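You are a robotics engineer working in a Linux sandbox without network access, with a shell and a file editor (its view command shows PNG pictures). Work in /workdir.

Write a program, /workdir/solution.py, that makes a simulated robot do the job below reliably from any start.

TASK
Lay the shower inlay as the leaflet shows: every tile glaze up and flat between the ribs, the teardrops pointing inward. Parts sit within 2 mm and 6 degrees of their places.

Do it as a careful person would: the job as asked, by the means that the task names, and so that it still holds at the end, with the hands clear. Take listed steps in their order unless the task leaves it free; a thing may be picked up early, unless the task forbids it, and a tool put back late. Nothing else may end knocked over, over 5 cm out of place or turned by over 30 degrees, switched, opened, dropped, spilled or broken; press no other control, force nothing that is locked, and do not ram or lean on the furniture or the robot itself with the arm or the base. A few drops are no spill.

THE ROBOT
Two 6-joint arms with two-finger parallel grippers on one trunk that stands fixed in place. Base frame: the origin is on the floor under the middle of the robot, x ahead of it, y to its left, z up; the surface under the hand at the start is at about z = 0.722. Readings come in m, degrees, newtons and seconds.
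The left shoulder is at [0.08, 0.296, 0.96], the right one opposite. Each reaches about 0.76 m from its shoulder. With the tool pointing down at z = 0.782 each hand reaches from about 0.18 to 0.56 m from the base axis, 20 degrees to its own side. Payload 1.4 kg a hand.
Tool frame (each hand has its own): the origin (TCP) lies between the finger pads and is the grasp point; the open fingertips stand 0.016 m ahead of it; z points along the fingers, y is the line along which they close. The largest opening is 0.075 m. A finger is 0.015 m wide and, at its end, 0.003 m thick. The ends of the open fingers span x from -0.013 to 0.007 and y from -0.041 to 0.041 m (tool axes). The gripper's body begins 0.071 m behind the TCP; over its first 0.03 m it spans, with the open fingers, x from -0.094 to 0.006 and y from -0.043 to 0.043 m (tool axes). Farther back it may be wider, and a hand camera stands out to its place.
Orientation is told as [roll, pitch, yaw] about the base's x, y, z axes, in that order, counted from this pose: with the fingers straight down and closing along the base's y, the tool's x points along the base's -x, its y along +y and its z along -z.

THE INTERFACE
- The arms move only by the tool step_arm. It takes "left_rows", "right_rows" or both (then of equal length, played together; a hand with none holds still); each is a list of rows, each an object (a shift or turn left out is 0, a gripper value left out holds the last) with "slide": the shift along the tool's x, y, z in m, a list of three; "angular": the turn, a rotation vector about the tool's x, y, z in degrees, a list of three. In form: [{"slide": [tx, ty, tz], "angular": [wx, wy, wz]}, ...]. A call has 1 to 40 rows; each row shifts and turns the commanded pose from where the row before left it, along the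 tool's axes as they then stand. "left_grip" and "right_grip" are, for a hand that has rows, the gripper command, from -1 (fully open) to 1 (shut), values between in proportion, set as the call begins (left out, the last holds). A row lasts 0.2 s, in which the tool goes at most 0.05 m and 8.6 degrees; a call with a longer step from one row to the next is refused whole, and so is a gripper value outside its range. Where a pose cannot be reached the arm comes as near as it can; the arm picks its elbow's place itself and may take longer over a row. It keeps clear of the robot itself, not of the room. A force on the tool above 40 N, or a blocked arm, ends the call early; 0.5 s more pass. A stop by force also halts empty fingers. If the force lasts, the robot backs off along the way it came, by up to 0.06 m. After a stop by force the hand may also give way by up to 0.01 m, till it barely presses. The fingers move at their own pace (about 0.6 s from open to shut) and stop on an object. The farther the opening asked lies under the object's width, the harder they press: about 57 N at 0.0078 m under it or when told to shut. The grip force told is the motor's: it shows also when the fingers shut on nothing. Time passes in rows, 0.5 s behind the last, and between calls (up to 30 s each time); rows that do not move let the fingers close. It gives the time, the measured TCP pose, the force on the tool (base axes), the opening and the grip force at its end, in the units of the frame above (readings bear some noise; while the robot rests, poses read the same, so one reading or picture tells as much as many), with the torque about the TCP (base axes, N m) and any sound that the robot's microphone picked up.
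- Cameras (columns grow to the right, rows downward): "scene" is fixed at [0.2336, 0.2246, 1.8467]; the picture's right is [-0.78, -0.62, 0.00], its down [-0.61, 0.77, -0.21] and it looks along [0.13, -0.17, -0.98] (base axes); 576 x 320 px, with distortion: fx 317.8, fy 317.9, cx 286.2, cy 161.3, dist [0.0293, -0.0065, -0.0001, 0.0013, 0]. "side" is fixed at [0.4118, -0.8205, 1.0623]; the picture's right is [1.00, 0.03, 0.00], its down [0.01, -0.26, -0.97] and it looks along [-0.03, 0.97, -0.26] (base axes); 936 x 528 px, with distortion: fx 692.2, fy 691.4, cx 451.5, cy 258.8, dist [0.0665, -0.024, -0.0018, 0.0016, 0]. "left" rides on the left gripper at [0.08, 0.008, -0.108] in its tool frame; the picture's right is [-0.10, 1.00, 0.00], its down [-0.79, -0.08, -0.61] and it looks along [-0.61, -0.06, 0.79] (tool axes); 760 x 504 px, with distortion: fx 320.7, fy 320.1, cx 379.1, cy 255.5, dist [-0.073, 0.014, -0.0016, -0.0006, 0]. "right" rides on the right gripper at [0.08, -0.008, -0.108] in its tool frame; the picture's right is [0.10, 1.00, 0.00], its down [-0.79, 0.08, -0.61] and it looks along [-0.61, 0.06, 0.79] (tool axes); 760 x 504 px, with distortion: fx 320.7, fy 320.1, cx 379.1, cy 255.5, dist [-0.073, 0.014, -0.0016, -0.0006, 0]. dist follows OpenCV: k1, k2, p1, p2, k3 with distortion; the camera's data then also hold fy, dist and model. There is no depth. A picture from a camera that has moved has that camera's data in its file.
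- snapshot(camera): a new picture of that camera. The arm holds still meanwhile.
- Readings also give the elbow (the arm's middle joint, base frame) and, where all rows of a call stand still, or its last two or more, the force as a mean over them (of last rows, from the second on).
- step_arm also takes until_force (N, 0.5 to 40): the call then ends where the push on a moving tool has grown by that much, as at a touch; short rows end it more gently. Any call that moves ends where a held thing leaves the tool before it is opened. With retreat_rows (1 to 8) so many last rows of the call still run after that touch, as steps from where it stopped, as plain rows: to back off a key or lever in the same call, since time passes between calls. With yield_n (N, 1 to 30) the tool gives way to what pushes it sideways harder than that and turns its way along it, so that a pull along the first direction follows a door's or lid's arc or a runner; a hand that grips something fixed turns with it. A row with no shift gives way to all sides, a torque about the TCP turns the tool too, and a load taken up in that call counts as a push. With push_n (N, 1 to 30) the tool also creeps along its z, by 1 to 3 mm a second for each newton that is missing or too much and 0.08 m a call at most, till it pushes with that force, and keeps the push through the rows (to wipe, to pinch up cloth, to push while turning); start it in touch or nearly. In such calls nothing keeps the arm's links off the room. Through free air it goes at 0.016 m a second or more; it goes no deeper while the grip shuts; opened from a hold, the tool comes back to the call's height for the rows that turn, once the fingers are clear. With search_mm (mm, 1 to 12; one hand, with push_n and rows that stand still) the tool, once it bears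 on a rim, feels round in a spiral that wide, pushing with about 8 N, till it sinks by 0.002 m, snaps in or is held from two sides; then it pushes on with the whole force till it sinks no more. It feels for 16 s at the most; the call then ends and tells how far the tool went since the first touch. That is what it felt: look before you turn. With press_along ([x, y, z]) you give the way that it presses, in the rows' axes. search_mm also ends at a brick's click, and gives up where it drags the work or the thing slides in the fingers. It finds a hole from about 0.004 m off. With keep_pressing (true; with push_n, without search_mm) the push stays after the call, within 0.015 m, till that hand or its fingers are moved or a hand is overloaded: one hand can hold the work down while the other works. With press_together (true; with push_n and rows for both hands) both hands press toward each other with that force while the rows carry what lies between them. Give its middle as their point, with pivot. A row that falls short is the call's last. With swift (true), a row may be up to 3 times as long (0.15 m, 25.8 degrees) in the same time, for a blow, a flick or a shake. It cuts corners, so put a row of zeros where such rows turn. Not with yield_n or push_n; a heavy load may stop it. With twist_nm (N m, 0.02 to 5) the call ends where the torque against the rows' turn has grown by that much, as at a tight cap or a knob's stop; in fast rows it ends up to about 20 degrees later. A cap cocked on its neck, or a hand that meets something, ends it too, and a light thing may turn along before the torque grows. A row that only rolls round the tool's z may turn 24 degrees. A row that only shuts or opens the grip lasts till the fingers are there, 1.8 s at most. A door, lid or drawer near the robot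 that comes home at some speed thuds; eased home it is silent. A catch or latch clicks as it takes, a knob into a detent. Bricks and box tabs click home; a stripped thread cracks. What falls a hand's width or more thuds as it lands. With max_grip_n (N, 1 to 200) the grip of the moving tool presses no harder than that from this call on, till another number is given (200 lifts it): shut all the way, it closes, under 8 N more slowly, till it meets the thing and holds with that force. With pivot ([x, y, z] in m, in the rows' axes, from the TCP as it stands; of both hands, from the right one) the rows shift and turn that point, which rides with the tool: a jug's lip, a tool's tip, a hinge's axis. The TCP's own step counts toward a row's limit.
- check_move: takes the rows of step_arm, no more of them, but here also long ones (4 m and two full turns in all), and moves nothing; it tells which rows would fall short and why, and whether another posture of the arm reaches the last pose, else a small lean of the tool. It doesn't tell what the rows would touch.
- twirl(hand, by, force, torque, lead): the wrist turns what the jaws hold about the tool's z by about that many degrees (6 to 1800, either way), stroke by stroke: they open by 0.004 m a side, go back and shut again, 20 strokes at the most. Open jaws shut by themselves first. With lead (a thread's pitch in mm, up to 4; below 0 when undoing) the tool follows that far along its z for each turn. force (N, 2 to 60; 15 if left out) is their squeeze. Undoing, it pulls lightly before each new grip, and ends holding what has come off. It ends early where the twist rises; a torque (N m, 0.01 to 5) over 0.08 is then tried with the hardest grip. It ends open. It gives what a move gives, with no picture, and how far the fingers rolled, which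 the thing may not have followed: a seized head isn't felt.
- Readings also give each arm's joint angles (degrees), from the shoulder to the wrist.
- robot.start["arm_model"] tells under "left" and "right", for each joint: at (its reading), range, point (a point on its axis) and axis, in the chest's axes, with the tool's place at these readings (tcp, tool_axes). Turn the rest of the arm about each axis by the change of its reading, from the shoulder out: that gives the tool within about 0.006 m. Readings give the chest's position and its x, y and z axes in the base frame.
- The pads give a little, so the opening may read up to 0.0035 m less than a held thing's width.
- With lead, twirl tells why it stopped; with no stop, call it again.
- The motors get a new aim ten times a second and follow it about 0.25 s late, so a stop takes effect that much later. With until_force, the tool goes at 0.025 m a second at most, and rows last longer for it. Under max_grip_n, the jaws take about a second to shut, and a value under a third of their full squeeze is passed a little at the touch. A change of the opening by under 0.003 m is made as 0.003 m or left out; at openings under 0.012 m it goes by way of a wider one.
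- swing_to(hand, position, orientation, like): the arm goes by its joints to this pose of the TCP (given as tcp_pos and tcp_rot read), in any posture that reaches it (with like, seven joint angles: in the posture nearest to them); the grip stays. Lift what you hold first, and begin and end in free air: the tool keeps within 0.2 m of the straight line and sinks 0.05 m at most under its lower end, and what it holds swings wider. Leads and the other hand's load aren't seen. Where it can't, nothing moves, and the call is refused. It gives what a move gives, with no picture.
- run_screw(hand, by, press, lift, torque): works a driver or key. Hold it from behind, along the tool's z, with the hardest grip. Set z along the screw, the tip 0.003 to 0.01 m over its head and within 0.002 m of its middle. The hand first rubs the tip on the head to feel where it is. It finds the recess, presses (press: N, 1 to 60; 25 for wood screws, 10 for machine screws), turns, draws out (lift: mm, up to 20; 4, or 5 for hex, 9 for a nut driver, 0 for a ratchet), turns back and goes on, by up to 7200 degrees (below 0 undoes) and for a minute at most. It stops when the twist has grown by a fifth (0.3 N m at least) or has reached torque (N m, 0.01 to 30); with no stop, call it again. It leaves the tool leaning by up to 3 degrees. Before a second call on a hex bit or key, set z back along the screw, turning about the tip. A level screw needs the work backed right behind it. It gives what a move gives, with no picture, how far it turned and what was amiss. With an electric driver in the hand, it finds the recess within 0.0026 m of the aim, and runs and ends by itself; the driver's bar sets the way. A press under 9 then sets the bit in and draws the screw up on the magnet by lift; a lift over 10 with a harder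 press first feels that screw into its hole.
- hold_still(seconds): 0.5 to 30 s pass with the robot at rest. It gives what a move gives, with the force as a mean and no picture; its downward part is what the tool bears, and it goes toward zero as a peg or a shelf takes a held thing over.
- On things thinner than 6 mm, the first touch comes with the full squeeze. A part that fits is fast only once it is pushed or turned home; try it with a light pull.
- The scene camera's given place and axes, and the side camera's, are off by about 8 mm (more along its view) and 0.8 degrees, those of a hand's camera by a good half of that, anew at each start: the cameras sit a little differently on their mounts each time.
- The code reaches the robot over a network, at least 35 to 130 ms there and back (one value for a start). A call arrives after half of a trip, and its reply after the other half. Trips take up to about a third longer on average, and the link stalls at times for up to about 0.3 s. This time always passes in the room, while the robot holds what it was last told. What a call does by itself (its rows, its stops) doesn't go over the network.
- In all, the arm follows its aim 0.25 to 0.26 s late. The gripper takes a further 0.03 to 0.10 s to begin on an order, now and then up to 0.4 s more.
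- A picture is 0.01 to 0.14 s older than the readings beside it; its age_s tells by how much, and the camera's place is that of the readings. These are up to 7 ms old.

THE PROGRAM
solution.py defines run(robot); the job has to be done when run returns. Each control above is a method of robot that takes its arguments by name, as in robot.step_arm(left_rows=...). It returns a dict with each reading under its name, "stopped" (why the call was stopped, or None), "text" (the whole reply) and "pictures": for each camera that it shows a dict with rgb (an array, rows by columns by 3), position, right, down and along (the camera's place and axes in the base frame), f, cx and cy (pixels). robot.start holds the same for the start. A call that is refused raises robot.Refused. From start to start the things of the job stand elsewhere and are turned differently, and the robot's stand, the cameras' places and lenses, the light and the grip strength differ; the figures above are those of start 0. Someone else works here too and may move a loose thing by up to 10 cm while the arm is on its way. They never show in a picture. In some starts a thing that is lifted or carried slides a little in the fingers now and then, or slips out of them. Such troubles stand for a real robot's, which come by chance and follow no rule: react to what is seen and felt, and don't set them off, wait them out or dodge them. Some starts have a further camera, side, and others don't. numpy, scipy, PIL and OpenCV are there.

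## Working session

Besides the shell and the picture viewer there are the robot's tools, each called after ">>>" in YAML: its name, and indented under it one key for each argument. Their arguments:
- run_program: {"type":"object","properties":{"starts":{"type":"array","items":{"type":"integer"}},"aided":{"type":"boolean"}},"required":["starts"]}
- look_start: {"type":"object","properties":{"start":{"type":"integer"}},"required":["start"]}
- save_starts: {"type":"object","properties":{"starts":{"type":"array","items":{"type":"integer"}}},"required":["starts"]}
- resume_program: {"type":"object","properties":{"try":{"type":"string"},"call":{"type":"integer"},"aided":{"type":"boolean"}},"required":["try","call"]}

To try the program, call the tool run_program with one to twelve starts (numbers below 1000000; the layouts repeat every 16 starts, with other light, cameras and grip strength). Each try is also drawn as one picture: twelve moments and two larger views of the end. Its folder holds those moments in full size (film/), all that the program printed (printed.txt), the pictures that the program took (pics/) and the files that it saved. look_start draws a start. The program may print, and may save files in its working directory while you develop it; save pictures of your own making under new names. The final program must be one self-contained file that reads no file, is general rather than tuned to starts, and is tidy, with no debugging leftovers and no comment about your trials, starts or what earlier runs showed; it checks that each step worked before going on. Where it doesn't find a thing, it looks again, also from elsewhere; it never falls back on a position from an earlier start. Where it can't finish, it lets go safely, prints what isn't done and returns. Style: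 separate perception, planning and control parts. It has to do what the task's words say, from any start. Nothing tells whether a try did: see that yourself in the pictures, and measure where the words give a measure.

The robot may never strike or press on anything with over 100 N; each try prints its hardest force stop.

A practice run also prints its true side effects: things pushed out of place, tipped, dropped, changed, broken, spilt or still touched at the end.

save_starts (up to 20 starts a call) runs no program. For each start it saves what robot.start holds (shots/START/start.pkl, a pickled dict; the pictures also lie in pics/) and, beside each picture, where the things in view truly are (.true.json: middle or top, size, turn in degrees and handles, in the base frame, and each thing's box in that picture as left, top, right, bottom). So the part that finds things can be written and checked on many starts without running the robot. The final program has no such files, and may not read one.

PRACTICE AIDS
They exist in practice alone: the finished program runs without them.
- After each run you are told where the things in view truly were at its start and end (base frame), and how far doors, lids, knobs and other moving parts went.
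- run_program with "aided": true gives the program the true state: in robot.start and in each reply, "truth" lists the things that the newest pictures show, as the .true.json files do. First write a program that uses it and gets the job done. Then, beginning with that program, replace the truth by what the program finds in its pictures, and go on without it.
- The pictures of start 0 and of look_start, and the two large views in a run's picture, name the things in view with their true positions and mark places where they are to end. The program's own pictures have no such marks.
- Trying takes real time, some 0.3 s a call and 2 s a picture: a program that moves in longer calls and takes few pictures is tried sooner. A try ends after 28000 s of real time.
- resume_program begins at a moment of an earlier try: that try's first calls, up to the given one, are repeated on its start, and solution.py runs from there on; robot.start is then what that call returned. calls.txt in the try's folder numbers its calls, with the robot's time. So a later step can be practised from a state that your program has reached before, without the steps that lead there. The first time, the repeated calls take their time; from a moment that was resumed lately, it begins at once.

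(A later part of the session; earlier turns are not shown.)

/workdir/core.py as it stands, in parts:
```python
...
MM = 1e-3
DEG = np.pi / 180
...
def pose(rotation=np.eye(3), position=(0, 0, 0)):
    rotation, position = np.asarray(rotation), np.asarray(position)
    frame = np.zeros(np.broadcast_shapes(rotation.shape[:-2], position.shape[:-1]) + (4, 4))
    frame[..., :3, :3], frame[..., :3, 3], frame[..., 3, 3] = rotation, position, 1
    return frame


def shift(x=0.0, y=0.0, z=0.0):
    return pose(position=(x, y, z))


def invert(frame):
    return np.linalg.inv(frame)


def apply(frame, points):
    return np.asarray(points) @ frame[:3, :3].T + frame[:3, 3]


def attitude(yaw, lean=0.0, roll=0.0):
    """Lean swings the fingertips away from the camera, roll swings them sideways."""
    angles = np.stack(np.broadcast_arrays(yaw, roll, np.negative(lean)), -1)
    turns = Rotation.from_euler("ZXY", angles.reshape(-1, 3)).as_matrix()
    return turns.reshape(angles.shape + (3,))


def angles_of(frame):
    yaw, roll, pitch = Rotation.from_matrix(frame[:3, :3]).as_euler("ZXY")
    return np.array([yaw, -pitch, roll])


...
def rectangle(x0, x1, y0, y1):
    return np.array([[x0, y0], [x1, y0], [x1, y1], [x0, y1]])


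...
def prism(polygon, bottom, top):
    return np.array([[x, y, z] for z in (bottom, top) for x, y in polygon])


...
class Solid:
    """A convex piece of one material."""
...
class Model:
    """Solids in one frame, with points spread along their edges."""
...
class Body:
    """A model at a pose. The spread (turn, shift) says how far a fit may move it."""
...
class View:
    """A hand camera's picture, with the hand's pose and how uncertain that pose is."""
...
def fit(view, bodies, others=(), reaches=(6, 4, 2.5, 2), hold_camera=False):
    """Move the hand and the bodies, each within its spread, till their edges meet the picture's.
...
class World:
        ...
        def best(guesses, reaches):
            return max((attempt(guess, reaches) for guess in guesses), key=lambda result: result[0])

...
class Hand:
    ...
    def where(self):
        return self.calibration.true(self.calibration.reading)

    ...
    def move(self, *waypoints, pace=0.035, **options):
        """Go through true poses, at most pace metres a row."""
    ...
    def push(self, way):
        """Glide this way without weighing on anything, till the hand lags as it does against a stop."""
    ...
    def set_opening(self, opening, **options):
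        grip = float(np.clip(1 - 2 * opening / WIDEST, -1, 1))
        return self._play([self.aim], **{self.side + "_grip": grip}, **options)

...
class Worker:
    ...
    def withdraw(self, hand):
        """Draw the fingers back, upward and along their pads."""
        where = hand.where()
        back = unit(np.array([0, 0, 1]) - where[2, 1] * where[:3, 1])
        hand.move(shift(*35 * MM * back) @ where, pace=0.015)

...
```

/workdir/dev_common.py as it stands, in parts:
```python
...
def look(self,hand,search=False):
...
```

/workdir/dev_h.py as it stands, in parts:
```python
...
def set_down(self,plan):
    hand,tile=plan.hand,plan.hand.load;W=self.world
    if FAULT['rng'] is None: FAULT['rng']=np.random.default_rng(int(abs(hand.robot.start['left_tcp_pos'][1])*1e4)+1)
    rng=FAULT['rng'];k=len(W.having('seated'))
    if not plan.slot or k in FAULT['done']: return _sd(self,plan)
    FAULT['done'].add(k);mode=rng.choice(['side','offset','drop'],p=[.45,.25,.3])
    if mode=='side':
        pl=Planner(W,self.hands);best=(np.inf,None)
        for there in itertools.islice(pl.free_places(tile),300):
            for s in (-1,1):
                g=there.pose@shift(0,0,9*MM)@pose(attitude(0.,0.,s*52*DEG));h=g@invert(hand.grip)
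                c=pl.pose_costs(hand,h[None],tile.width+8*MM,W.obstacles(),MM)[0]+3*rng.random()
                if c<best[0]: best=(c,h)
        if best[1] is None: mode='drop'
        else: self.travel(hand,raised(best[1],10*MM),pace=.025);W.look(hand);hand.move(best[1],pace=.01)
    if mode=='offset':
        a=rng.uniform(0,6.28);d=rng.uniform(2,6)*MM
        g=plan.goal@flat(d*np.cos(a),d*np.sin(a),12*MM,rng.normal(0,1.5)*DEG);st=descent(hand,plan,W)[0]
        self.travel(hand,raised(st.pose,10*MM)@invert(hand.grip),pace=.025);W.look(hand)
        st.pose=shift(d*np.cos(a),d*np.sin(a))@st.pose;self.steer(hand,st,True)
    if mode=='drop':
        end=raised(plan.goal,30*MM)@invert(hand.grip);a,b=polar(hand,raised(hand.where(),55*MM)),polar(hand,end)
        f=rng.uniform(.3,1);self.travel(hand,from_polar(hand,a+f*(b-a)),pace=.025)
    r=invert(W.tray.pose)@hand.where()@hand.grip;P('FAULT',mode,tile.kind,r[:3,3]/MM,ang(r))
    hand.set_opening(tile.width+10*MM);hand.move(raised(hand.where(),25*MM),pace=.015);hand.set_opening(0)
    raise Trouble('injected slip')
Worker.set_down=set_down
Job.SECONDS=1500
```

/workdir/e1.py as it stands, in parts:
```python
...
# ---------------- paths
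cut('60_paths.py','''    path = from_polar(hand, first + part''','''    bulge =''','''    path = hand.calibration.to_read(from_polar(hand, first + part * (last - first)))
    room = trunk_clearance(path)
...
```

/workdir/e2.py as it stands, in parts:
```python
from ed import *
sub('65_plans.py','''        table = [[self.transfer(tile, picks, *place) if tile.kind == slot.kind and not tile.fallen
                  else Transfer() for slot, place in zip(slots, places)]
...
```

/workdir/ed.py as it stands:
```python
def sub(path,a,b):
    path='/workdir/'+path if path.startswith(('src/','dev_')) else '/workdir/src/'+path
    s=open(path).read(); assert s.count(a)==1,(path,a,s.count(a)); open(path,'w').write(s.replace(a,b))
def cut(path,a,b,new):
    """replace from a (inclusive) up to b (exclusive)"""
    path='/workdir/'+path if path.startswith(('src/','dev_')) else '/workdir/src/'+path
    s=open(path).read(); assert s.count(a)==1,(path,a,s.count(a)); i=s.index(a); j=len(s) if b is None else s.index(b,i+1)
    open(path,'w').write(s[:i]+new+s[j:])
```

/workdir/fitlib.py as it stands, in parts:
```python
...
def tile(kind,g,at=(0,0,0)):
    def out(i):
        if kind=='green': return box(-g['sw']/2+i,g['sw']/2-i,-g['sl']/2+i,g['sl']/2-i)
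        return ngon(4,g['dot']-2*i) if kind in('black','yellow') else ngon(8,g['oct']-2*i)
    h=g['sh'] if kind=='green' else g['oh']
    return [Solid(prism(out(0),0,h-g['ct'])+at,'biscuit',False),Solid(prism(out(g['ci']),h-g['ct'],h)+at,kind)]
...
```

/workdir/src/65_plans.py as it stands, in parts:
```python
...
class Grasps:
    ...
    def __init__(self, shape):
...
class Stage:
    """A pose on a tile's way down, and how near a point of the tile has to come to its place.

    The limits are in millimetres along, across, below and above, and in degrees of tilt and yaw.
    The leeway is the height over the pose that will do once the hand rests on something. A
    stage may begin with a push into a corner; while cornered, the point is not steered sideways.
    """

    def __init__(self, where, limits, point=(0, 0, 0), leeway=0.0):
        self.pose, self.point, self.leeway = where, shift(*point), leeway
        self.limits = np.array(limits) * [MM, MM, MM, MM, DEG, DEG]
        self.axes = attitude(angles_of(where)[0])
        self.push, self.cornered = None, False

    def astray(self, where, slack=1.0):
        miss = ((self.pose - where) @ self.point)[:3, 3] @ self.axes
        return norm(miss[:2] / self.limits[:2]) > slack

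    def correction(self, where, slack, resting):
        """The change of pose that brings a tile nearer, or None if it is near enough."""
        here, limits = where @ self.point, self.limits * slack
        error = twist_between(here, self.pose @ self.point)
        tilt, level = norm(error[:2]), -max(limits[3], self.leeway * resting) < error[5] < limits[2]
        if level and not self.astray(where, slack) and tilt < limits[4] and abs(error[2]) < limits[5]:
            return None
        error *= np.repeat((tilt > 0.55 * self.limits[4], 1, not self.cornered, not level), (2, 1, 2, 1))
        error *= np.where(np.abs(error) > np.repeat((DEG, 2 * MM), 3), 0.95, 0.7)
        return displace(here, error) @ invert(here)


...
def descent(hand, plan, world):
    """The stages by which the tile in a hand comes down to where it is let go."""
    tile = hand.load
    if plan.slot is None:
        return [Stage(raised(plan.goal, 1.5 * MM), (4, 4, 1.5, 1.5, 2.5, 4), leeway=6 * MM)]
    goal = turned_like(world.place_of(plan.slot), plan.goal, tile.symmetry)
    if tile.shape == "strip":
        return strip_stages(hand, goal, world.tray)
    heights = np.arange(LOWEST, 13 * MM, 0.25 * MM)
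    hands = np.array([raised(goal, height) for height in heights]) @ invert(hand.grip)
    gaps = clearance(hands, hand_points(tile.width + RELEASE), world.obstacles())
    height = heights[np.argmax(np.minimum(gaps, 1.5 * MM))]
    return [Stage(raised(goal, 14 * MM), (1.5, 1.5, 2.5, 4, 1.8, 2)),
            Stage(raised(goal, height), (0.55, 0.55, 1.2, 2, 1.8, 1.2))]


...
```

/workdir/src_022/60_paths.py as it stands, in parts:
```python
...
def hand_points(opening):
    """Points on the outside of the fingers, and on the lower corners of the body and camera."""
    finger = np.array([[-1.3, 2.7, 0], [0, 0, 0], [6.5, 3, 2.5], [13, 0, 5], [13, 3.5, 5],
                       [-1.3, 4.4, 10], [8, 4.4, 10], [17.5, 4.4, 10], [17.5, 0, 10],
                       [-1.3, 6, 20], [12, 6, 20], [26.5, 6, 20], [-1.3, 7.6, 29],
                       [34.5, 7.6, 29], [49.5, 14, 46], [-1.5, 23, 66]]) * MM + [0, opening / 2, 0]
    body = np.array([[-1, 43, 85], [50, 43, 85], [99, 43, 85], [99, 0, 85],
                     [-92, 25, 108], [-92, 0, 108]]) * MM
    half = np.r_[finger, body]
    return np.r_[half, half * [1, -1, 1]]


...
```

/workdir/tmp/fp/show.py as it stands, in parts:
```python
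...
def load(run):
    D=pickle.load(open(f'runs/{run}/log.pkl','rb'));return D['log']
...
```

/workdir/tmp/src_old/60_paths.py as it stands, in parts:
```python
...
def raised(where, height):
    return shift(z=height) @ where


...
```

View /workdir/runs/024_start36/seq.png

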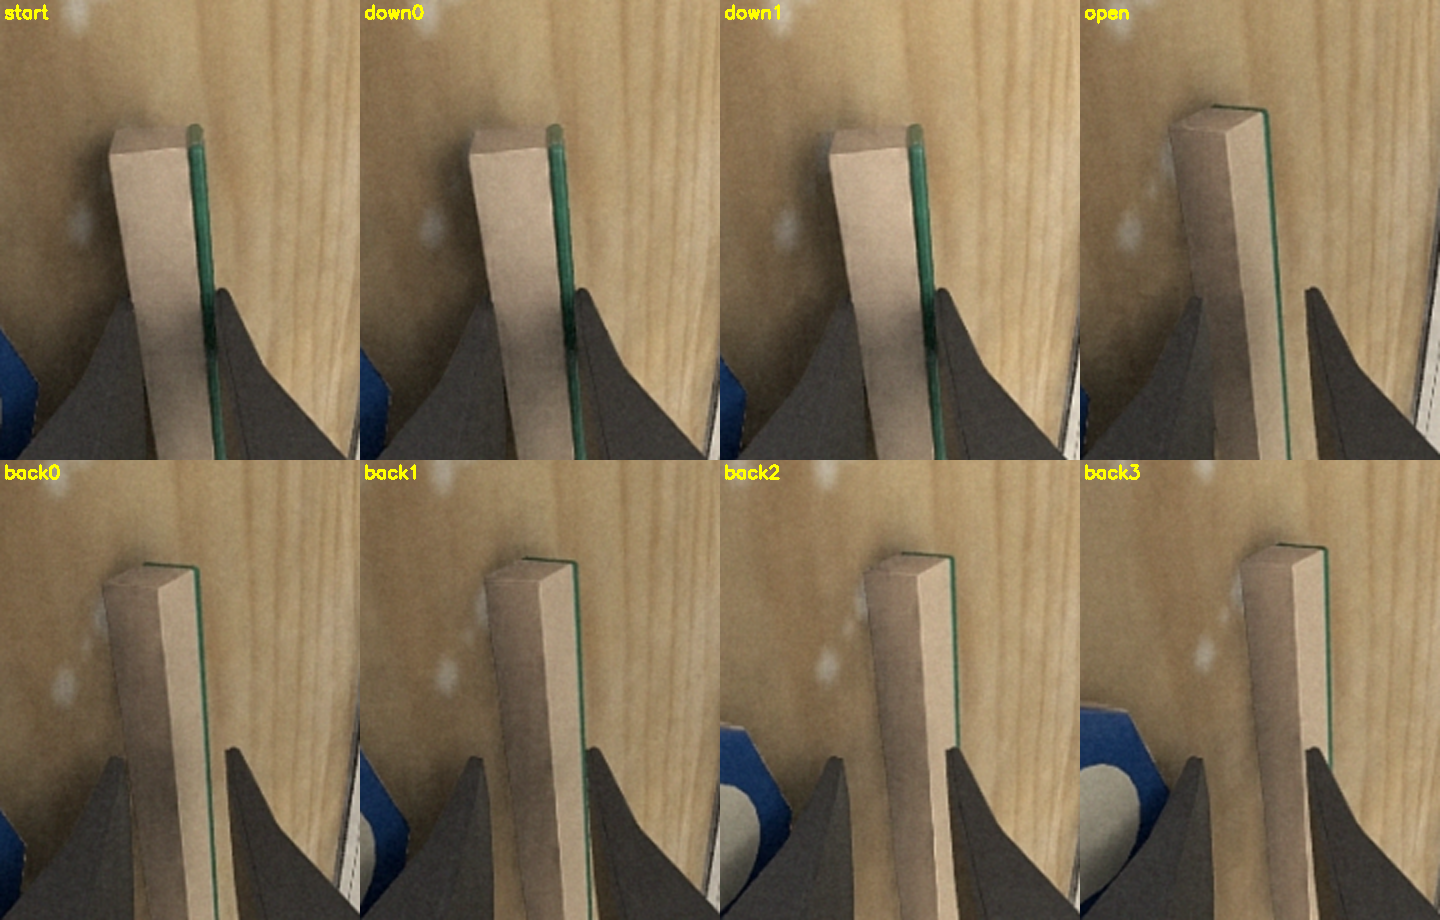

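```bash
cd /workdir; ls runs/024_start36/pics | head -30; cat > g3.py <<'EOF'
from show import *
import json,glob,core
from PIL import Image
L=load('023_start36');e=L[64]
fs=sorted(glob.glob('runs/024_start36/pics/*left.png'))
def view(f,op):
    p=json.load(open(f[:-4]+'.json'));p['rgb']=np.asarray(Image.open(f).convert('RGB'))
    return View(p,np.eye(4),np.eye(6)*1e-10,e['mount'],op)
print(e['mount'][:3,3]/MM)
def model(w,h):
    seam=w/2-2.6*MM
    return Model([Solid(prism(rectangle(-.1125,.1125,*s),0,h),m) for s,m in (((-w/2,seam),'bare'),((seam,w/2),'band'))])
g=invert(e['hand'])@e['load'][1]
for w in (16,16.5,17,17.5):
    v=view(fs[-8],.0162);b=Body(model(w*MM,14.2*MM),g.copy(),np.array([.2*DEG,1*DEG,.5*DEG,5*MM,1*MM,5*MM]))
    fit(v,[b],reaches=(5,4,3,2,2,2,2,2),hold_camera=True);print('held',w,round(b.score,2),b.pose[:3,3]/MM,angles_of(b.pose)/DEG,'under tips',apply(b.pose,(-b.pose[0,3],0,0))/MM)
    v=view(fs[-5],.0209);best=[]
    for y in (-4,0,4):
      for z in (-12,-6,0):
       for x in (-10,-5,0):
        T=shift(g[0,3]+x*MM,y*MM,z*MM)@shift(0,0,7*MM)@invert(pose(attitude(0.,0.,angles_of(e['hand'])[2]+2*DEG)))@shift(0,0,-7*MM)
        b=Body(model(w*MM,14.2*MM),T,np.array([1*DEG,2*DEG,2*DEG,5*MM,5*MM,5*MM]))
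        fit(v,[b],reaches=(7,5,4,3,2,2,2,2),hold_camera=True);best.append((b.score,b.pose))
    s,T=max(best,key=lambda x:x[0]);H=invert(T)
    print('  lying',round(s,2),'hand in strip',H[:3,3]/MM,angles_of(H)/DEG,'tips',apply(H,[(0,s_*(.0209/2+.0027),0) for s_ in(-1,1)])[:,2]/MM)
EOF
python g3.py
```

```text
229_left.json
229_left.png
231_left.json
231_left.png
233_left.json
233_left.png
235_left.json
235_left.png
237_left.json
237_left.png
239_left.json
239_left.png
241_left.json
241_left.png
243_left.json
243_left.png
245_left.json
245_left.png
[-68.56   7.47 115.42]
held 16 0.8 [79.87  0.56 -6.41] [ 0.24 -0.43 -0.07] under tips [ 0.    0.24 -5.81]
  lying 0.74 hand in strip [-80.93 -14.52  21.21] [ 1.62 -0.85 59.46] tips [ 9.88 32.54]
held 16.5 0.8 [ 81.09   0.3  -10.17] [ 0.24 -0.39 -0.06] under tips [ 0.   -0.04 -9.61]
  lying 0.78 hand in strip [-81.26 -15.89  22.18] [ 1.6  -1.14 59.46] tips [10.85 33.51]
held 17 0.79 [ 82.3    0.04 -13.91] [ 0.25 -0.32 -0.05] under tips [  0.    -0.32 -13.45]
  lying 0.79 hand in strip [-81.55 -17.21  23.12] [ 1.58 -1.43 59.48] tips [11.79 34.45]
held 17.5 0.79 [ 83.5   -0.23 -17.64] [ 0.26 -0.26 -0.05] under tips [  0.    -0.6  -17.27]
  lying 0.65 hand in strip [-78.8   -4.61  15.65] [ 1.71  1.08 59.7 ] tips [ 4.3  27.01]
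```

```bash
cd /workdir; grep -B3 "steer" runs/023_start36/log.txt | tail -60 | cut -c1-170; python show.py 023_start36 61,64,72,119 F
```

```text
--
  #63 l sure10 s0 d[-0.17 -0.22 -0.    0.43 -0.5   1.26] z15.6 e113 load 0.82/157 g[79.74  0.49 -7.  ][ 0.22 -0.31 -0.07] w16.2
    adjust [ 0.   -0.   -0.22 -0.3   0.3  -2.76] lag [-0.82 -0.7  -1.12] F [ 1.7 -0.9  1.5]
  #64 l sure10 s0 d[-0.15 -0.23  0.05  0.79 -0.82  1.14] z15.8 e113 load 0.79/157 g[79.74  0.49 -7.  ][ 0.22 -0.31 -0.07] w16.2
  steer True z -3.2 err [-0.18  4.82 -0.91] [0.16 0.16 0.36]
--
  #70 l sure11 s6 d[-0.07  0.02 -0.11 -1.54 -1.92  0.39] z20.4 e108 load 0.96/217 g[51.01  0.21 -6.91][-0.06 -0.14 -0.02] w16.1
    adjust [-0.32 -1.26  0.01  7.42 -1.32 -7.19] lag [-3.03 -0.38 -2.64] F [-1.1  0.6  1. ]
  #71 l sure11 s0 d[-0.13 -0.14  0.06  0.   -0.45  0.87] z15.6 e106 load 0.96/216 g[51.01  0.21 -6.91][-0.06 -0.14 -0.02] w16.1
  steer True z -3.2 err [1.2  3.08 0.34] [-0.28 -0.02  0.44]
--
  #78 l sure10 s1 d[-0.16 -0.19  0.02  0.6  -1.08  1.13] z20.5 e117 load 0.85/212 g[ 58.79  -0.11 -23.69][ -0.34 -15.36  -0.07] w16.2
    adjust [-0.   -0.   -0.17  6.01  0.35 -6.52] lag [-4.79 -0.59 -4.65] F [-0.4 -0.3 -0.4]
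  #79 l sure10 s0 d[-0.2  -0.16 -0.02  0.46 -0.6   0.8 ] z14.7 e115 load 0.86/223 g[ 58.79  -0.11 -23.69][ -0.34 -15.36  -0.07] w16.2
  steer True z -3.2 err [0.2  1.08 0.32] [-0.38 -0.24 -1.07]
--
  #107 l sure10 s0 d[-0.12 -0.2   0.01  0.2  -0.48  1.29] z19.6 e116 load 0.90/167 g[ 79.73   0.32 -20.59][  0.1  -10.26  -0.06] w16.2
    adjust [-0.19 -1.33 -0.44  4.61  3.81 -6.77] lag [-2.71 -0.31 -5.49] F [-0.7 -0.4  0.8]
  #108 l sure10 s0 d[-0.19 -0.21  0.02  0.55 -0.82  1.07] z13.1 e115 load 0.90/149 g[ 79.73   0.32 -20.59][  0.1  -10.26  -0.06] w16.2
  steer True z -3.2 err [-0.1   0.61  0.47] [-0.01 -0.02 -0.01]
--
  #117 l sure11 s3 d[-0.22  0.2   0.16 -0.91 -0.41 -1.03] z19.2 e112 load 0.73/227 g[51.63  0.3  -2.53][-179.9    -4.84    0.05] w16.4
    adjust [ 0.29 -1.58 -0.1   6.74 -0.2  -5.71] lag [ 0.31 -0.56  0.63] F [-1.5 -0.3  2. ]
  #118 l sure11 s1 d[-0.22  0.18 -0.1  -0.88 -1.53 -1.05] z18.6 e111 load 0.73/219 g[51.63  0.3  -2.53][-179.9    -4.84    0.05] w16.4
  steer True z -3.2 err [ 1.4   6.33 -0.08] [0.23 0.22 0.98]
--
  #131 l sure10 s1 d[-0.21 -0.22 -0.06  0.33 -1.36  1.  ] z14.7 e115 load 0.80/290 g[ 68.91  -0.16 -23.79][ -0.02 -15.21  -1.02] w16.7
    adjust [ 0.   -0.    0.11 -0.36  7.4  -3.11] lag [-0.54 -1.01 -0.5 ] F [ 1.  -0.4  1.3]
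  #132 l sure10 s1 d[-0.25 -0.14 -0.02  0.33 -1.16  0.95] z13.7 e115 load 0.80/260 g[ 68.91  -0.16 -23.79][ -0.02 -15.21  -1.02] w16.7
  steer True z -3.2 err [ 1.82  3.65 -0.27] [0.37 0.51 0.62]
--
  #149 l sure10 s0 d[-0.28 -0.14  0.07  0.27 -0.55  0.98] z21.4 e117 load 0.96/150 g[ 81.69  -0.3  -38.49][ -0.3  -20.25  -0.1 ] w16.1
    adjust [-0.16 -1.3  -0.24  4.69 -0.09 -7.6 ] lag [-2.48 -0.8  -4.82] F [-0.9 -0.3  0.7]
  #150 l sure10 s0 d[-0.18 -0.08  0.02  0.21 -0.31  0.47] z13.3 e115 load 0.91/159 g[ 81.69  -0.3  -38.49][ -0.3  -20.25  -0.1 ] w16.1
  steer True z -3.2 err [ 0.25  0.29 -0.77] [-0.03 -0.18  0.15]
--
  #161 l sure11 s1 d[-0.18  0.11 -0.1  -0.48 -1.03 -0.88] z18.3 e111 load 0.98/219 g[50.95  0.02 -2.59][179.7   -4.57   0.  ] w16.4
    adjust [ 0.    0.    0.03 -1.34  0.38 -5.01] lag [ 4.49 -1.9   7.75] F [-2.7  1.1  5. ]
  #162 l sure11 s2 d[-0.23  0.05 -0.1  -0.42 -1.28 -0.93] z20.2 e111 load 0.97/219 g[50.95  0.02 -2.59][179.7   -4.57   0.  ] w16.4
  steer True z -3.2 err [ 1.05  9.08 -0.97] [0.26 0.24 2.52]
--
  #171 l sure11 s1 d[-0.12  0.24 -0.02 -0.95 -1.24 -1.22] z18.3 e112 load 1.00/230 g[52.78 -0.03 -2.35][-179.89   -4.79    0.02] w16.7
    adjust [ 0.37 -1.9  -0.13  5.31  0.12 -5.14] lag [-0.09 -0.66  0.38] F [-0.9 -0.8  0.9]
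  #172 l sure11 s1 d[-0.16  0.19 -0.14 -1.41 -1.98 -1.15] z18.5 e111 load 0.99/215 g[52.78 -0.03 -2.35][-179.89   -4.79    0.02] w16.7
  steer True z -3.2 err [1.24 6.19 0.95] [-0.13  0.35  0.93]
--
  #181 l sure11 s2 d[-0.14  0.21 -0.01 -1.2  -1.74 -0.92] z20.2 e113 load 0.98/225 g[52.52  0.29 -2.44][-179.9    -4.53    0.05] w16.4
    adjust [ 0.27 -1.74  0.14  7.91 -0.13 -6.83] lag [-0.56 -1.07  1.57] F [-1.5  1.1  1.6]
  #182 l sure11 s1 d[-0.21  0.17 -0.12 -0.78 -1.42 -1.01] z18.6 e110 load 0.97/216 g[52.52  0.29 -2.44][-179.9    -4.53    0.05] w16.4
  steer True z -3.2 err [ 1.21  6.46 -0.31] [0.35 0.34 0.95]
--
  #190 l sure11 s2 d[-0.16  0.14  0.04 -0.78 -0.03 -1.22] z18.6 e111 load 0.96/217 g[52.92  0.44 -4.39][-179.7    -4.78    0.07] w16.2
    adjust [-0.   -0.    0.06 -2.68 -0.05 -3.87] lag [ 1.4  -1.06  4.99] F [ 0.6 -0.2  1.3]
  #191 l sure11 s1 d[-0.26  0.12 -0.09 -0.46 -1.03 -0.97] z19.6 e111 load 0.97/217 g[52.92  0.44 -4.39][-179.7    -4.78    0.07] w16.2
  steer True z -3.2 err [-0.04  6.07 -0.04] [0.57 0.44 1.77]
--
  #197 l sure11 s2 d[-0.22  0.18 -0.04 -1.21 -2.01 -1.28] z19.5 e112 load 0.99/224 g[51.78  0.27 -1.37][-179.95   -4.36    0.04] w16.4
    adjust [ 0.45 -1.55  0.06  7.52  0.56 -6.69] lag [-1.13 -0.77  2.39] F [-0.9 -0.2  1.1]
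  #198 l sure11 s2 d[-0.19  0.2  -0.21 -1.09 -1.71 -1.13] z18.4 e110 load 0.96/215 g[51.78  0.27 -1.37][-179.95   -4.36    0.04] w16.4
  steer True z -3.2 err [2.53 6.18 1.21] [0.09 0.57 0.94]
```

View /workdir/tmp/v.png

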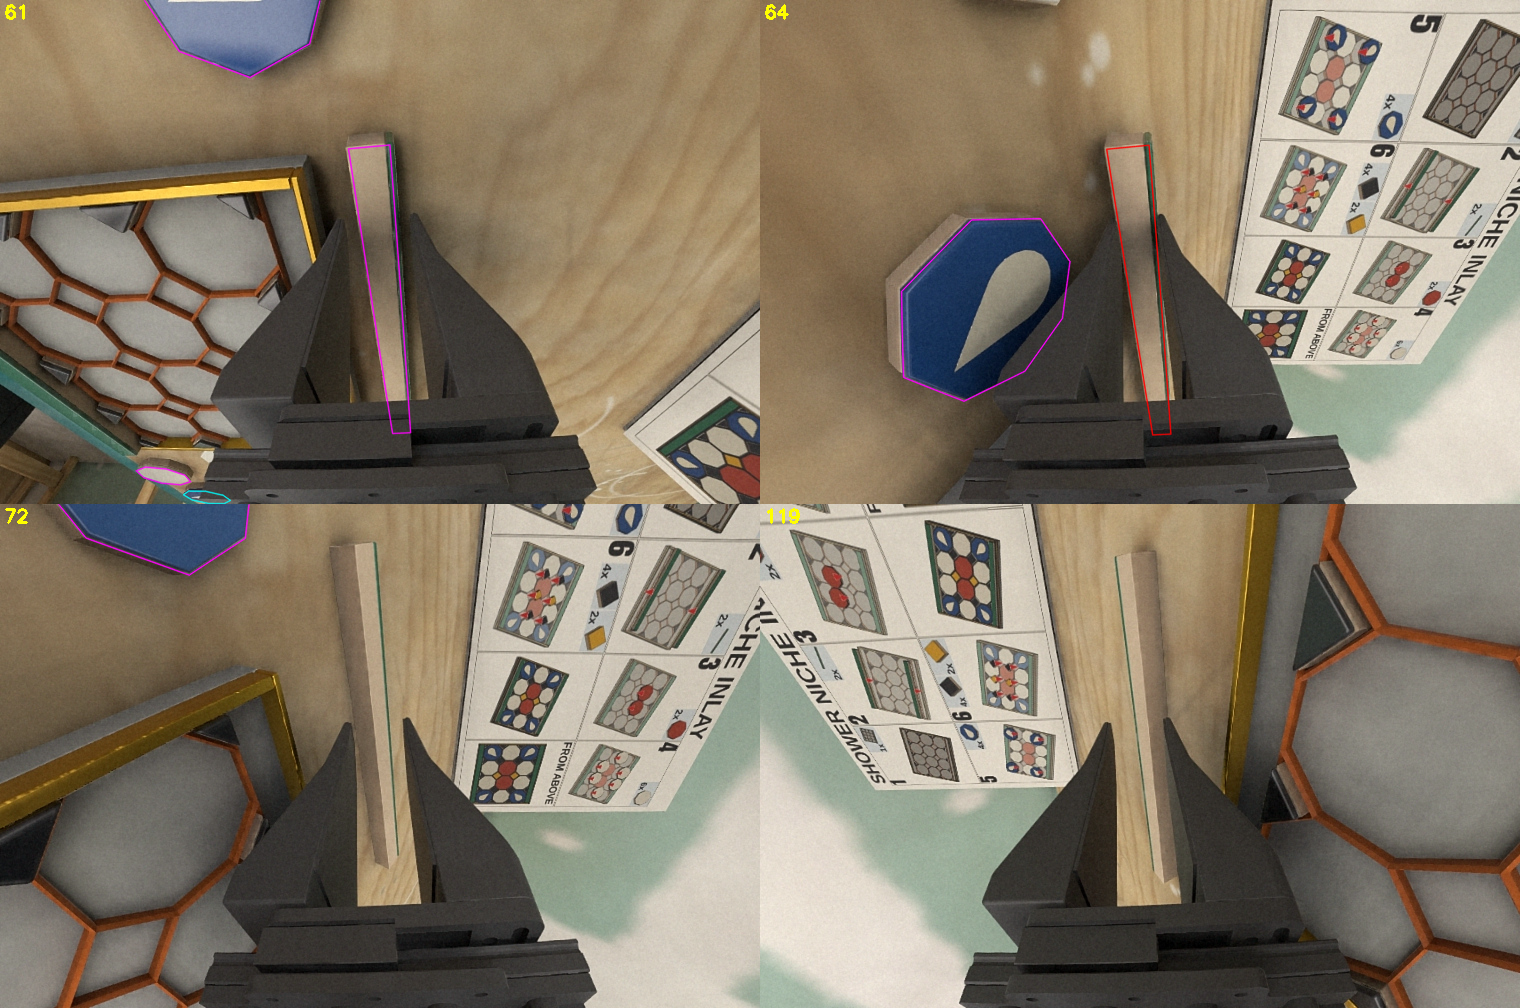

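```bash
cd /workdir; cat > tmp/p.py <<'EOF'
from ed import *
sub('60_paths.py','''[34.5, 7.6, 29], [49.5, 14, 46], [-1.5, 23, 66]]) * MM + [0, opening / 2, 0]''',
'''[34.5, 7.6, 29], [49.5, 14, 46], [-1.5, 23, 66], [50, 23, 66],
                       [0, 46, 76], [25, 46, 76], [50, 46, 76]]) * MM + [0, opening / 2, 0]''')
cut('65_plans.py','    def __init__(self, where, limits, point','    def astray','''    def __init__(self, where, limits, point=(0, 0, 0), leeway=0.0, push=None):
        self.pose, self.point, self.leeway = where, shift(*point), leeway
        self.limits = np.array(limits) * [MM, MM, MM, MM, DEG, DEG]
        self.axes = attitude(angles_of(where)[0])
        self.push, self.cornered = push, False

''')
sub('65_plans.py','''stage may begin with a push into a corner; while cornered''','''stage may begin with a push against a stop; while cornered''')
sub('65_plans.py','''        return [Stage(raised(plan.goal, 1.5 * MM), (4, 4, 1.5, 1.5, 2.5, 4), leeway=6 * MM)]
''','''        near = Stage(raised(plan.goal, 1.5 * MM), (4, 4, 1.5, 1.5, 2.5, 4), leeway=6 * MM)
        touching = Stage(plan.goal, (12,) * 6, push=np.array([0, 0, -3 * MM]))
        return [near, touching] if tile.fallen else [near]
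''')
sub('dev_h.py',"g=there.pose@shift(0,0,9*MM)@pose(attitude(0.,0.,s*52*DEG))","g=there.pose@shift(0,0,9*MM)@pose(attitude(0.,0.,s*55*DEG))")
sub('dev_h.py',"W.look(hand);hand.move(best[1],pace=.01)","W.look(hand);hand.move(best[1],pace=.01);hand.push(np.array([0,0,-3*MM]));W.look(hand)")
sub('dev_h.py',"hand.set_opening(tile.width+10*MM);hand.move(raised(hand.where(),25*MM),pace=.015);","hand.set_opening(tile.width+(5 if mode=='side' else 10)*MM);self.withdraw(hand);")
sub('dev_h.py',"p=[.45,.25,.3]","p=[1,0,0]")
EOF
PYTHONPATH=. python tmp/p.py; sed -i 's/Job.SECONDS=1500/Job.SECONDS=1000/' dev_h.py; python build.py dev_common.py dev_s.py dev_h.py
```

```text
True 2736 lines
```

>>> run_program:
  starts: [32,34,41,42]
  aided: true

```text
start 32: the program ran to its end; ended at 521 s after 261 calls; force stops 0; side effects: none; picture: runs/025_start32/film.png
truly, at the start (base frame, m): teardrop tile middle [0.288, -0.143, 0.727], turned 15.0 degrees; white octagon tile middle [0.486, -0.044, 0.727], turned -91.0 degrees; white octagon tile middle [0.385, 0.423, 0.727], turned -92.0 degrees; teardrop tile middle [0.299, 0.321, 0.727], turned 90.0 degrees; white octagon tile middle [0.295, -0.026, 0.727], turned -79.0 degrees; red octagon tile middle [0.565, -0.144, 0.727], turned -90.0 degrees; red octagon tile middle [0.261, 0.401, 0.727], turned -104.0 degrees; white octagon tile middle [0.408, -0.059, 0.727], turned -89.0 degrees; teardrop tile middle [0.612, 0.214, 0.727], turned -149.0 degrees; white octagon tile middle [0.498, 0.342, 0.727], turned -88.0 degrees; white octagon tile middle [0.461, 0.421, 0.727], turned -79.0 degrees; teardrop tile middle [0.411, -0.144, 0.727], turned -172.0 degrees; black dot tile middle [0.349,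 -0.244, 0.727], turned -110.0 degrees; yellow dot tile middle [0.373, 0.536, 0.727], turned -71.0 degrees; black dot tile middle [0.279, -0.239, 0.727], turned -84.0 degrees; black dot tile middle [0.366, 0.481, 0.727], turned -65.0 degrees
truly, at the end (base frame, m): teardrop tile middle [0.288, -0.143, 0.727], turned 15.0 degrees; white octagon tile middle [0.486, -0.044, 0.727], turned -91.0 degrees; white octagon tile middle [0.385, 0.423, 0.727], turned -92.0 degrees; teardrop tile middle [0.299, 0.321, 0.727], turned 90.0 degrees; white octagon tile middle [0.295, -0.026, 0.727], turned -79.0 degrees; red octagon tile middle [0.565, -0.144, 0.727], turned -90.0 degrees; red octagon tile middle [0.261, 0.401, 0.727], turned -104.0 degrees; white octagon tile middle [0.408, -0.059, 0.727], turned -89.0 degrees; teardrop tile middle [0.612, 0.214, 0.727], turned -149.0 degrees; white octagon tile middle [0.498, 0.342, 0.727], turned -88.0 degrees; white octagon tile middle [0.461, 0.421, 0.727], turned -79.0 degrees; teardrop tile middle [0.411, -0.144, 0.727], turned -172.0 degrees; black dot tile middle [0.349, -0.244, 0.727], turned -110.0 degrees; yellow dot tile middle [0.373, 0.536, 0.727], turned -71.0 degrees; black dot tile middle [0.279, -0.239, 0.727], turned -84.0 degrees; black dot tile middle [0.366, 0.481, 0.727], turned -65.0 degrees

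start 34: the program ran to its end; ended at 567 s after 280 calls; force stops 0; side effects: none; picture: runs/025_start34/film.png
truly, at the start (base frame, m): teardrop tile middle [0.315, -0.192, 0.727], turned -179.0 degrees; white octagon tile middle [0.536, -0.096, 0.727], turned 18.0 degrees; white octagon tile middle [0.398, 0.371, 0.727], turned -89.0 degrees; teardrop tile middle [0.265, 0.261, 0.727], turned 100.0 degrees; white octagon tile middle [0.272, -0.108, 0.727], turned -88.0 degrees; red octagon tile middle [0.545, -0.206, 0.727], turned -84.0 degrees; red octagon tile middle [0.285, 0.348, 0.727], turned -177.0 degrees; white octagon tile middle [0.424, -0.105, 0.727], turned -99.0 degrees; teardrop tile middle [0.472, 0.255, 0.727], turned 1.0 degrees; white octagon tile middle [0.384, 0.284, 0.727], turned -100.0 degrees; white octagon tile middle [0.529, 0.39, 0.727], turned -92.0 degrees; teardrop tile middle [0.449, -0.206, 0.727], turned -89.0 degrees; black dot tile middle [0.374, -0.23, 0.727], turned -109.0 degrees; yellow dot tile middle [0.47, 0.383, 0.727], turned -17.0 degrees; black dot tile middle [0.384, -0.287, 0.727], turned -120.0 degrees; black dot tile middle [0.459, 0.479, 0.727], turned -64.0 degrees
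truly, at the end (base frame, m): teardrop tile middle [0.315, -0.192, 0.727], turned -179.0 degrees; white octagon tile middle [0.536, -0.096, 0.727], turned 18.0 degrees; white octagon tile middle [0.398, 0.371, 0.727], turned -89.0 degrees; teardrop tile middle [0.265, 0.261, 0.727], turned 100.0 degrees; white octagon tile middle [0.272, -0.108, 0.727], turned -88.0 degrees; red octagon tile middle [0.545, -0.206, 0.727], turned -84.0 degrees; red octagon tile middle [0.285, 0.348, 0.727], turned -177.0 degrees; white octagon tile middle [0.424, -0.105, 0.727], turned -99.0 degrees; teardrop tile middle [0.472, 0.255, 0.727], turned 1.0 degrees; white octagon tile middle [0.384, 0.284, 0.727], turned -100.0 degrees; white octagon tile middle [0.529, 0.39, 0.727], turned -92.0 degrees; teardrop tile middle [0.449, -0.206, 0.727], turned -89.0 degrees; black dot tile middle [0.374, -0.23, 0.727], turned -109.0 degrees; yellow dot tile middle [0.47, 0.383, 0.727], turned -17.0 degrees; black dot tile middle [0.384, -0.287, 0.727], turned -120.0 degrees; black dot tile middle [0.459, 0.479, 0.727], turned -64.0 degrees

start 41: the program ran to its end; ended at 1009 s after 362 calls; force stops 0; side effects: none; picture: runs/025_start41/film.png
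truly, at the start (base frame, m): teardrop tile middle [0.227, -0.229, 0.727], turned -180.0 degrees; white octagon tile middle [0.529, -0.036, 0.727], turned -62.0 degrees; white octagon tile middle [0.339, 0.34, 0.727], turned -82.0 degrees; teardrop tile middle [0.215, 0.222, 0.727], turned 98.0 degrees; white octagon tile middle [0.243, -0.141, 0.727], turned -98.0 degrees; red octagon tile middle [0.457, -0.144, 0.727], turned -102.0 degrees; red octagon tile middle [0.242, 0.324, 0.727], turned -107.0 degrees; white octagon tile middle [0.348, -0.146, 0.727], turned -98.0 degrees; teardrop tile middle [0.448, 0.242, 0.727], turned -175.0 degrees; white octagon tile middle [0.325, 0.226, 0.727], turned -160.0 degrees; white octagon tile middle [0.442, 0.34, 0.727], turned -103.0 degrees; teardrop tile middle [0.474, -0.243, 0.727], turned -92.0 degrees; black dot tile middle [0.362, -0.274, 0.727], turned -50.0 degrees; yellow dot tile middle [0.381, 0.41, 0.727], turned -96.0 degrees; black dot tile middle [0.234, -0.337, 0.727], turned -77.0 degrees; black dot tile middle [0.418, 0.445, 0.727], turned -89.0 degrees
truly, at the end (base frame, m): teardrop tile middle [0.227, -0.229, 0.727], turned -180.0 degrees; white octagon tile middle [0.529, -0.036, 0.727], turned -62.0 degrees; white octagon tile middle [0.339, 0.34, 0.727], turned -82.0 degrees; teardrop tile middle [0.215, 0.222, 0.727], turned 98.0 degrees; white octagon tile middle [0.243, -0.141, 0.727], turned -98.0 degrees; red octagon tile middle [0.457, -0.144, 0.727], turned -102.0 degrees; red octagon tile middle [0.242, 0.324, 0.727], turned -107.0 degrees; white octagon tile middle [0.348, -0.146, 0.727], turned -98.0 degrees; teardrop tile middle [0.448, 0.242, 0.727], turned -175.0 degrees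; white octagon tile middle [0.325, 0.226, 0.727], turned -160.0 degrees; white octagon tile middle [0.442, 0.34, 0.727], turned -103.0 degrees; teardrop tile middle [0.474, -0.243, 0.727], turned -92.0 degrees; black dot tile middle [0.362, -0.274, 0.727], turned -50.0 degrees; yellow dot tile middle [0.381, 0.41, 0.727], turned -96.0 degrees; black dot tile middle [0.234, -0.337, 0.727], turned -77.0 degrees; black dot tile middle [0.418, 0.445, 0.727], turned -89.0 degrees

start 42: the program ran to its end; ended at 436 s after 220 calls; force stops 0; side effects: none; picture: runs/025_start42/film.png
truly, at the start (base frame, m): teardrop tile middle [0.279, -0.264, 0.727], turned 177.0 degrees; white octagon tile middle [0.495, -0.123, 0.727], turned -85.0 degrees; white octagon tile middle [0.393, 0.333, 0.727], turned 114.0 degrees; teardrop tile middle [0.293, 0.241, 0.727], turned 119.0 degrees; white octagon tile middle [0.33, -0.135, 0.727], turned -106.0 degrees; red octagon tile middle [0.504, -0.227, 0.727], turned -105.0 degrees; red octagon tile middle [0.3, 0.325, 0.727], turned -101.0 degrees; white octagon tile middle [0.41, -0.179, 0.727], turned 96.0 degrees; teardrop tile middle [0.527, 0.229, 0.727], turned -169.0 degrees; white octagon tile middle [0.43, 0.248, 0.727], turned -98.0 degrees; white octagon tile middle [0.517, 0.332, 0.727], turned -92.0 degrees; teardrop tile middle [0.368, -0.263, 0.727], turned 160.0 degrees; black dot tile middle [0.377, -0.341, 0.727], turned -84.0 degrees; yellow dot tile middle [0.399, 0.44, 0.727], turned -79.0 degrees; black dot tile middle [0.276, -0.206, 0.727], turned -129.0 degrees; black dot tile middle [0.53, 0.394, 0.727], turned -118.0 degrees
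truly, at the end (base frame, m): teardrop tile middle [0.279, -0.264, 0.727], turned 177.0 degrees; white octagon tile middle [0.495, -0.123, 0.727], turned -85.0 degrees; white octagon tile middle [0.393, 0.333, 0.727], turned 114.0 degrees; teardrop tile middle [0.293, 0.241, 0.727], turned 119.0 degrees; white octagon tile middle [0.33, -0.135, 0.727], turned -106.0 degrees; red octagon tile middle [0.504, -0.227, 0.727], turned -105.0 degrees; red octagon tile middle [0.3, 0.325, 0.727], turned -101.0 degrees; white octagon tile middle [0.41, -0.179, 0.727], turned 96.0 degrees; teardrop tile middle [0.527, 0.229, 0.727], turned -169.0 degrees; white octagon tile middle [0.43, 0.248, 0.727], turned -98.0 degrees; white octagon tile middle [0.517, 0.332, 0.727], turned -92.0 degrees; teardrop tile middle [0.368, -0.263, 0.727], turned 160.0 degrees; black dot tile middle [0.377, -0.341, 0.727], turned -84.0 degrees; yellow dot tile middle [0.399, 0.44, 0.727], turned -79.0 degrees; black dot tile middle [0.276, -0.206, 0.727], turned -129.0 degrees; black dot tile middle [0.53, 0.394, 0.727], turned -118.0 degrees
```

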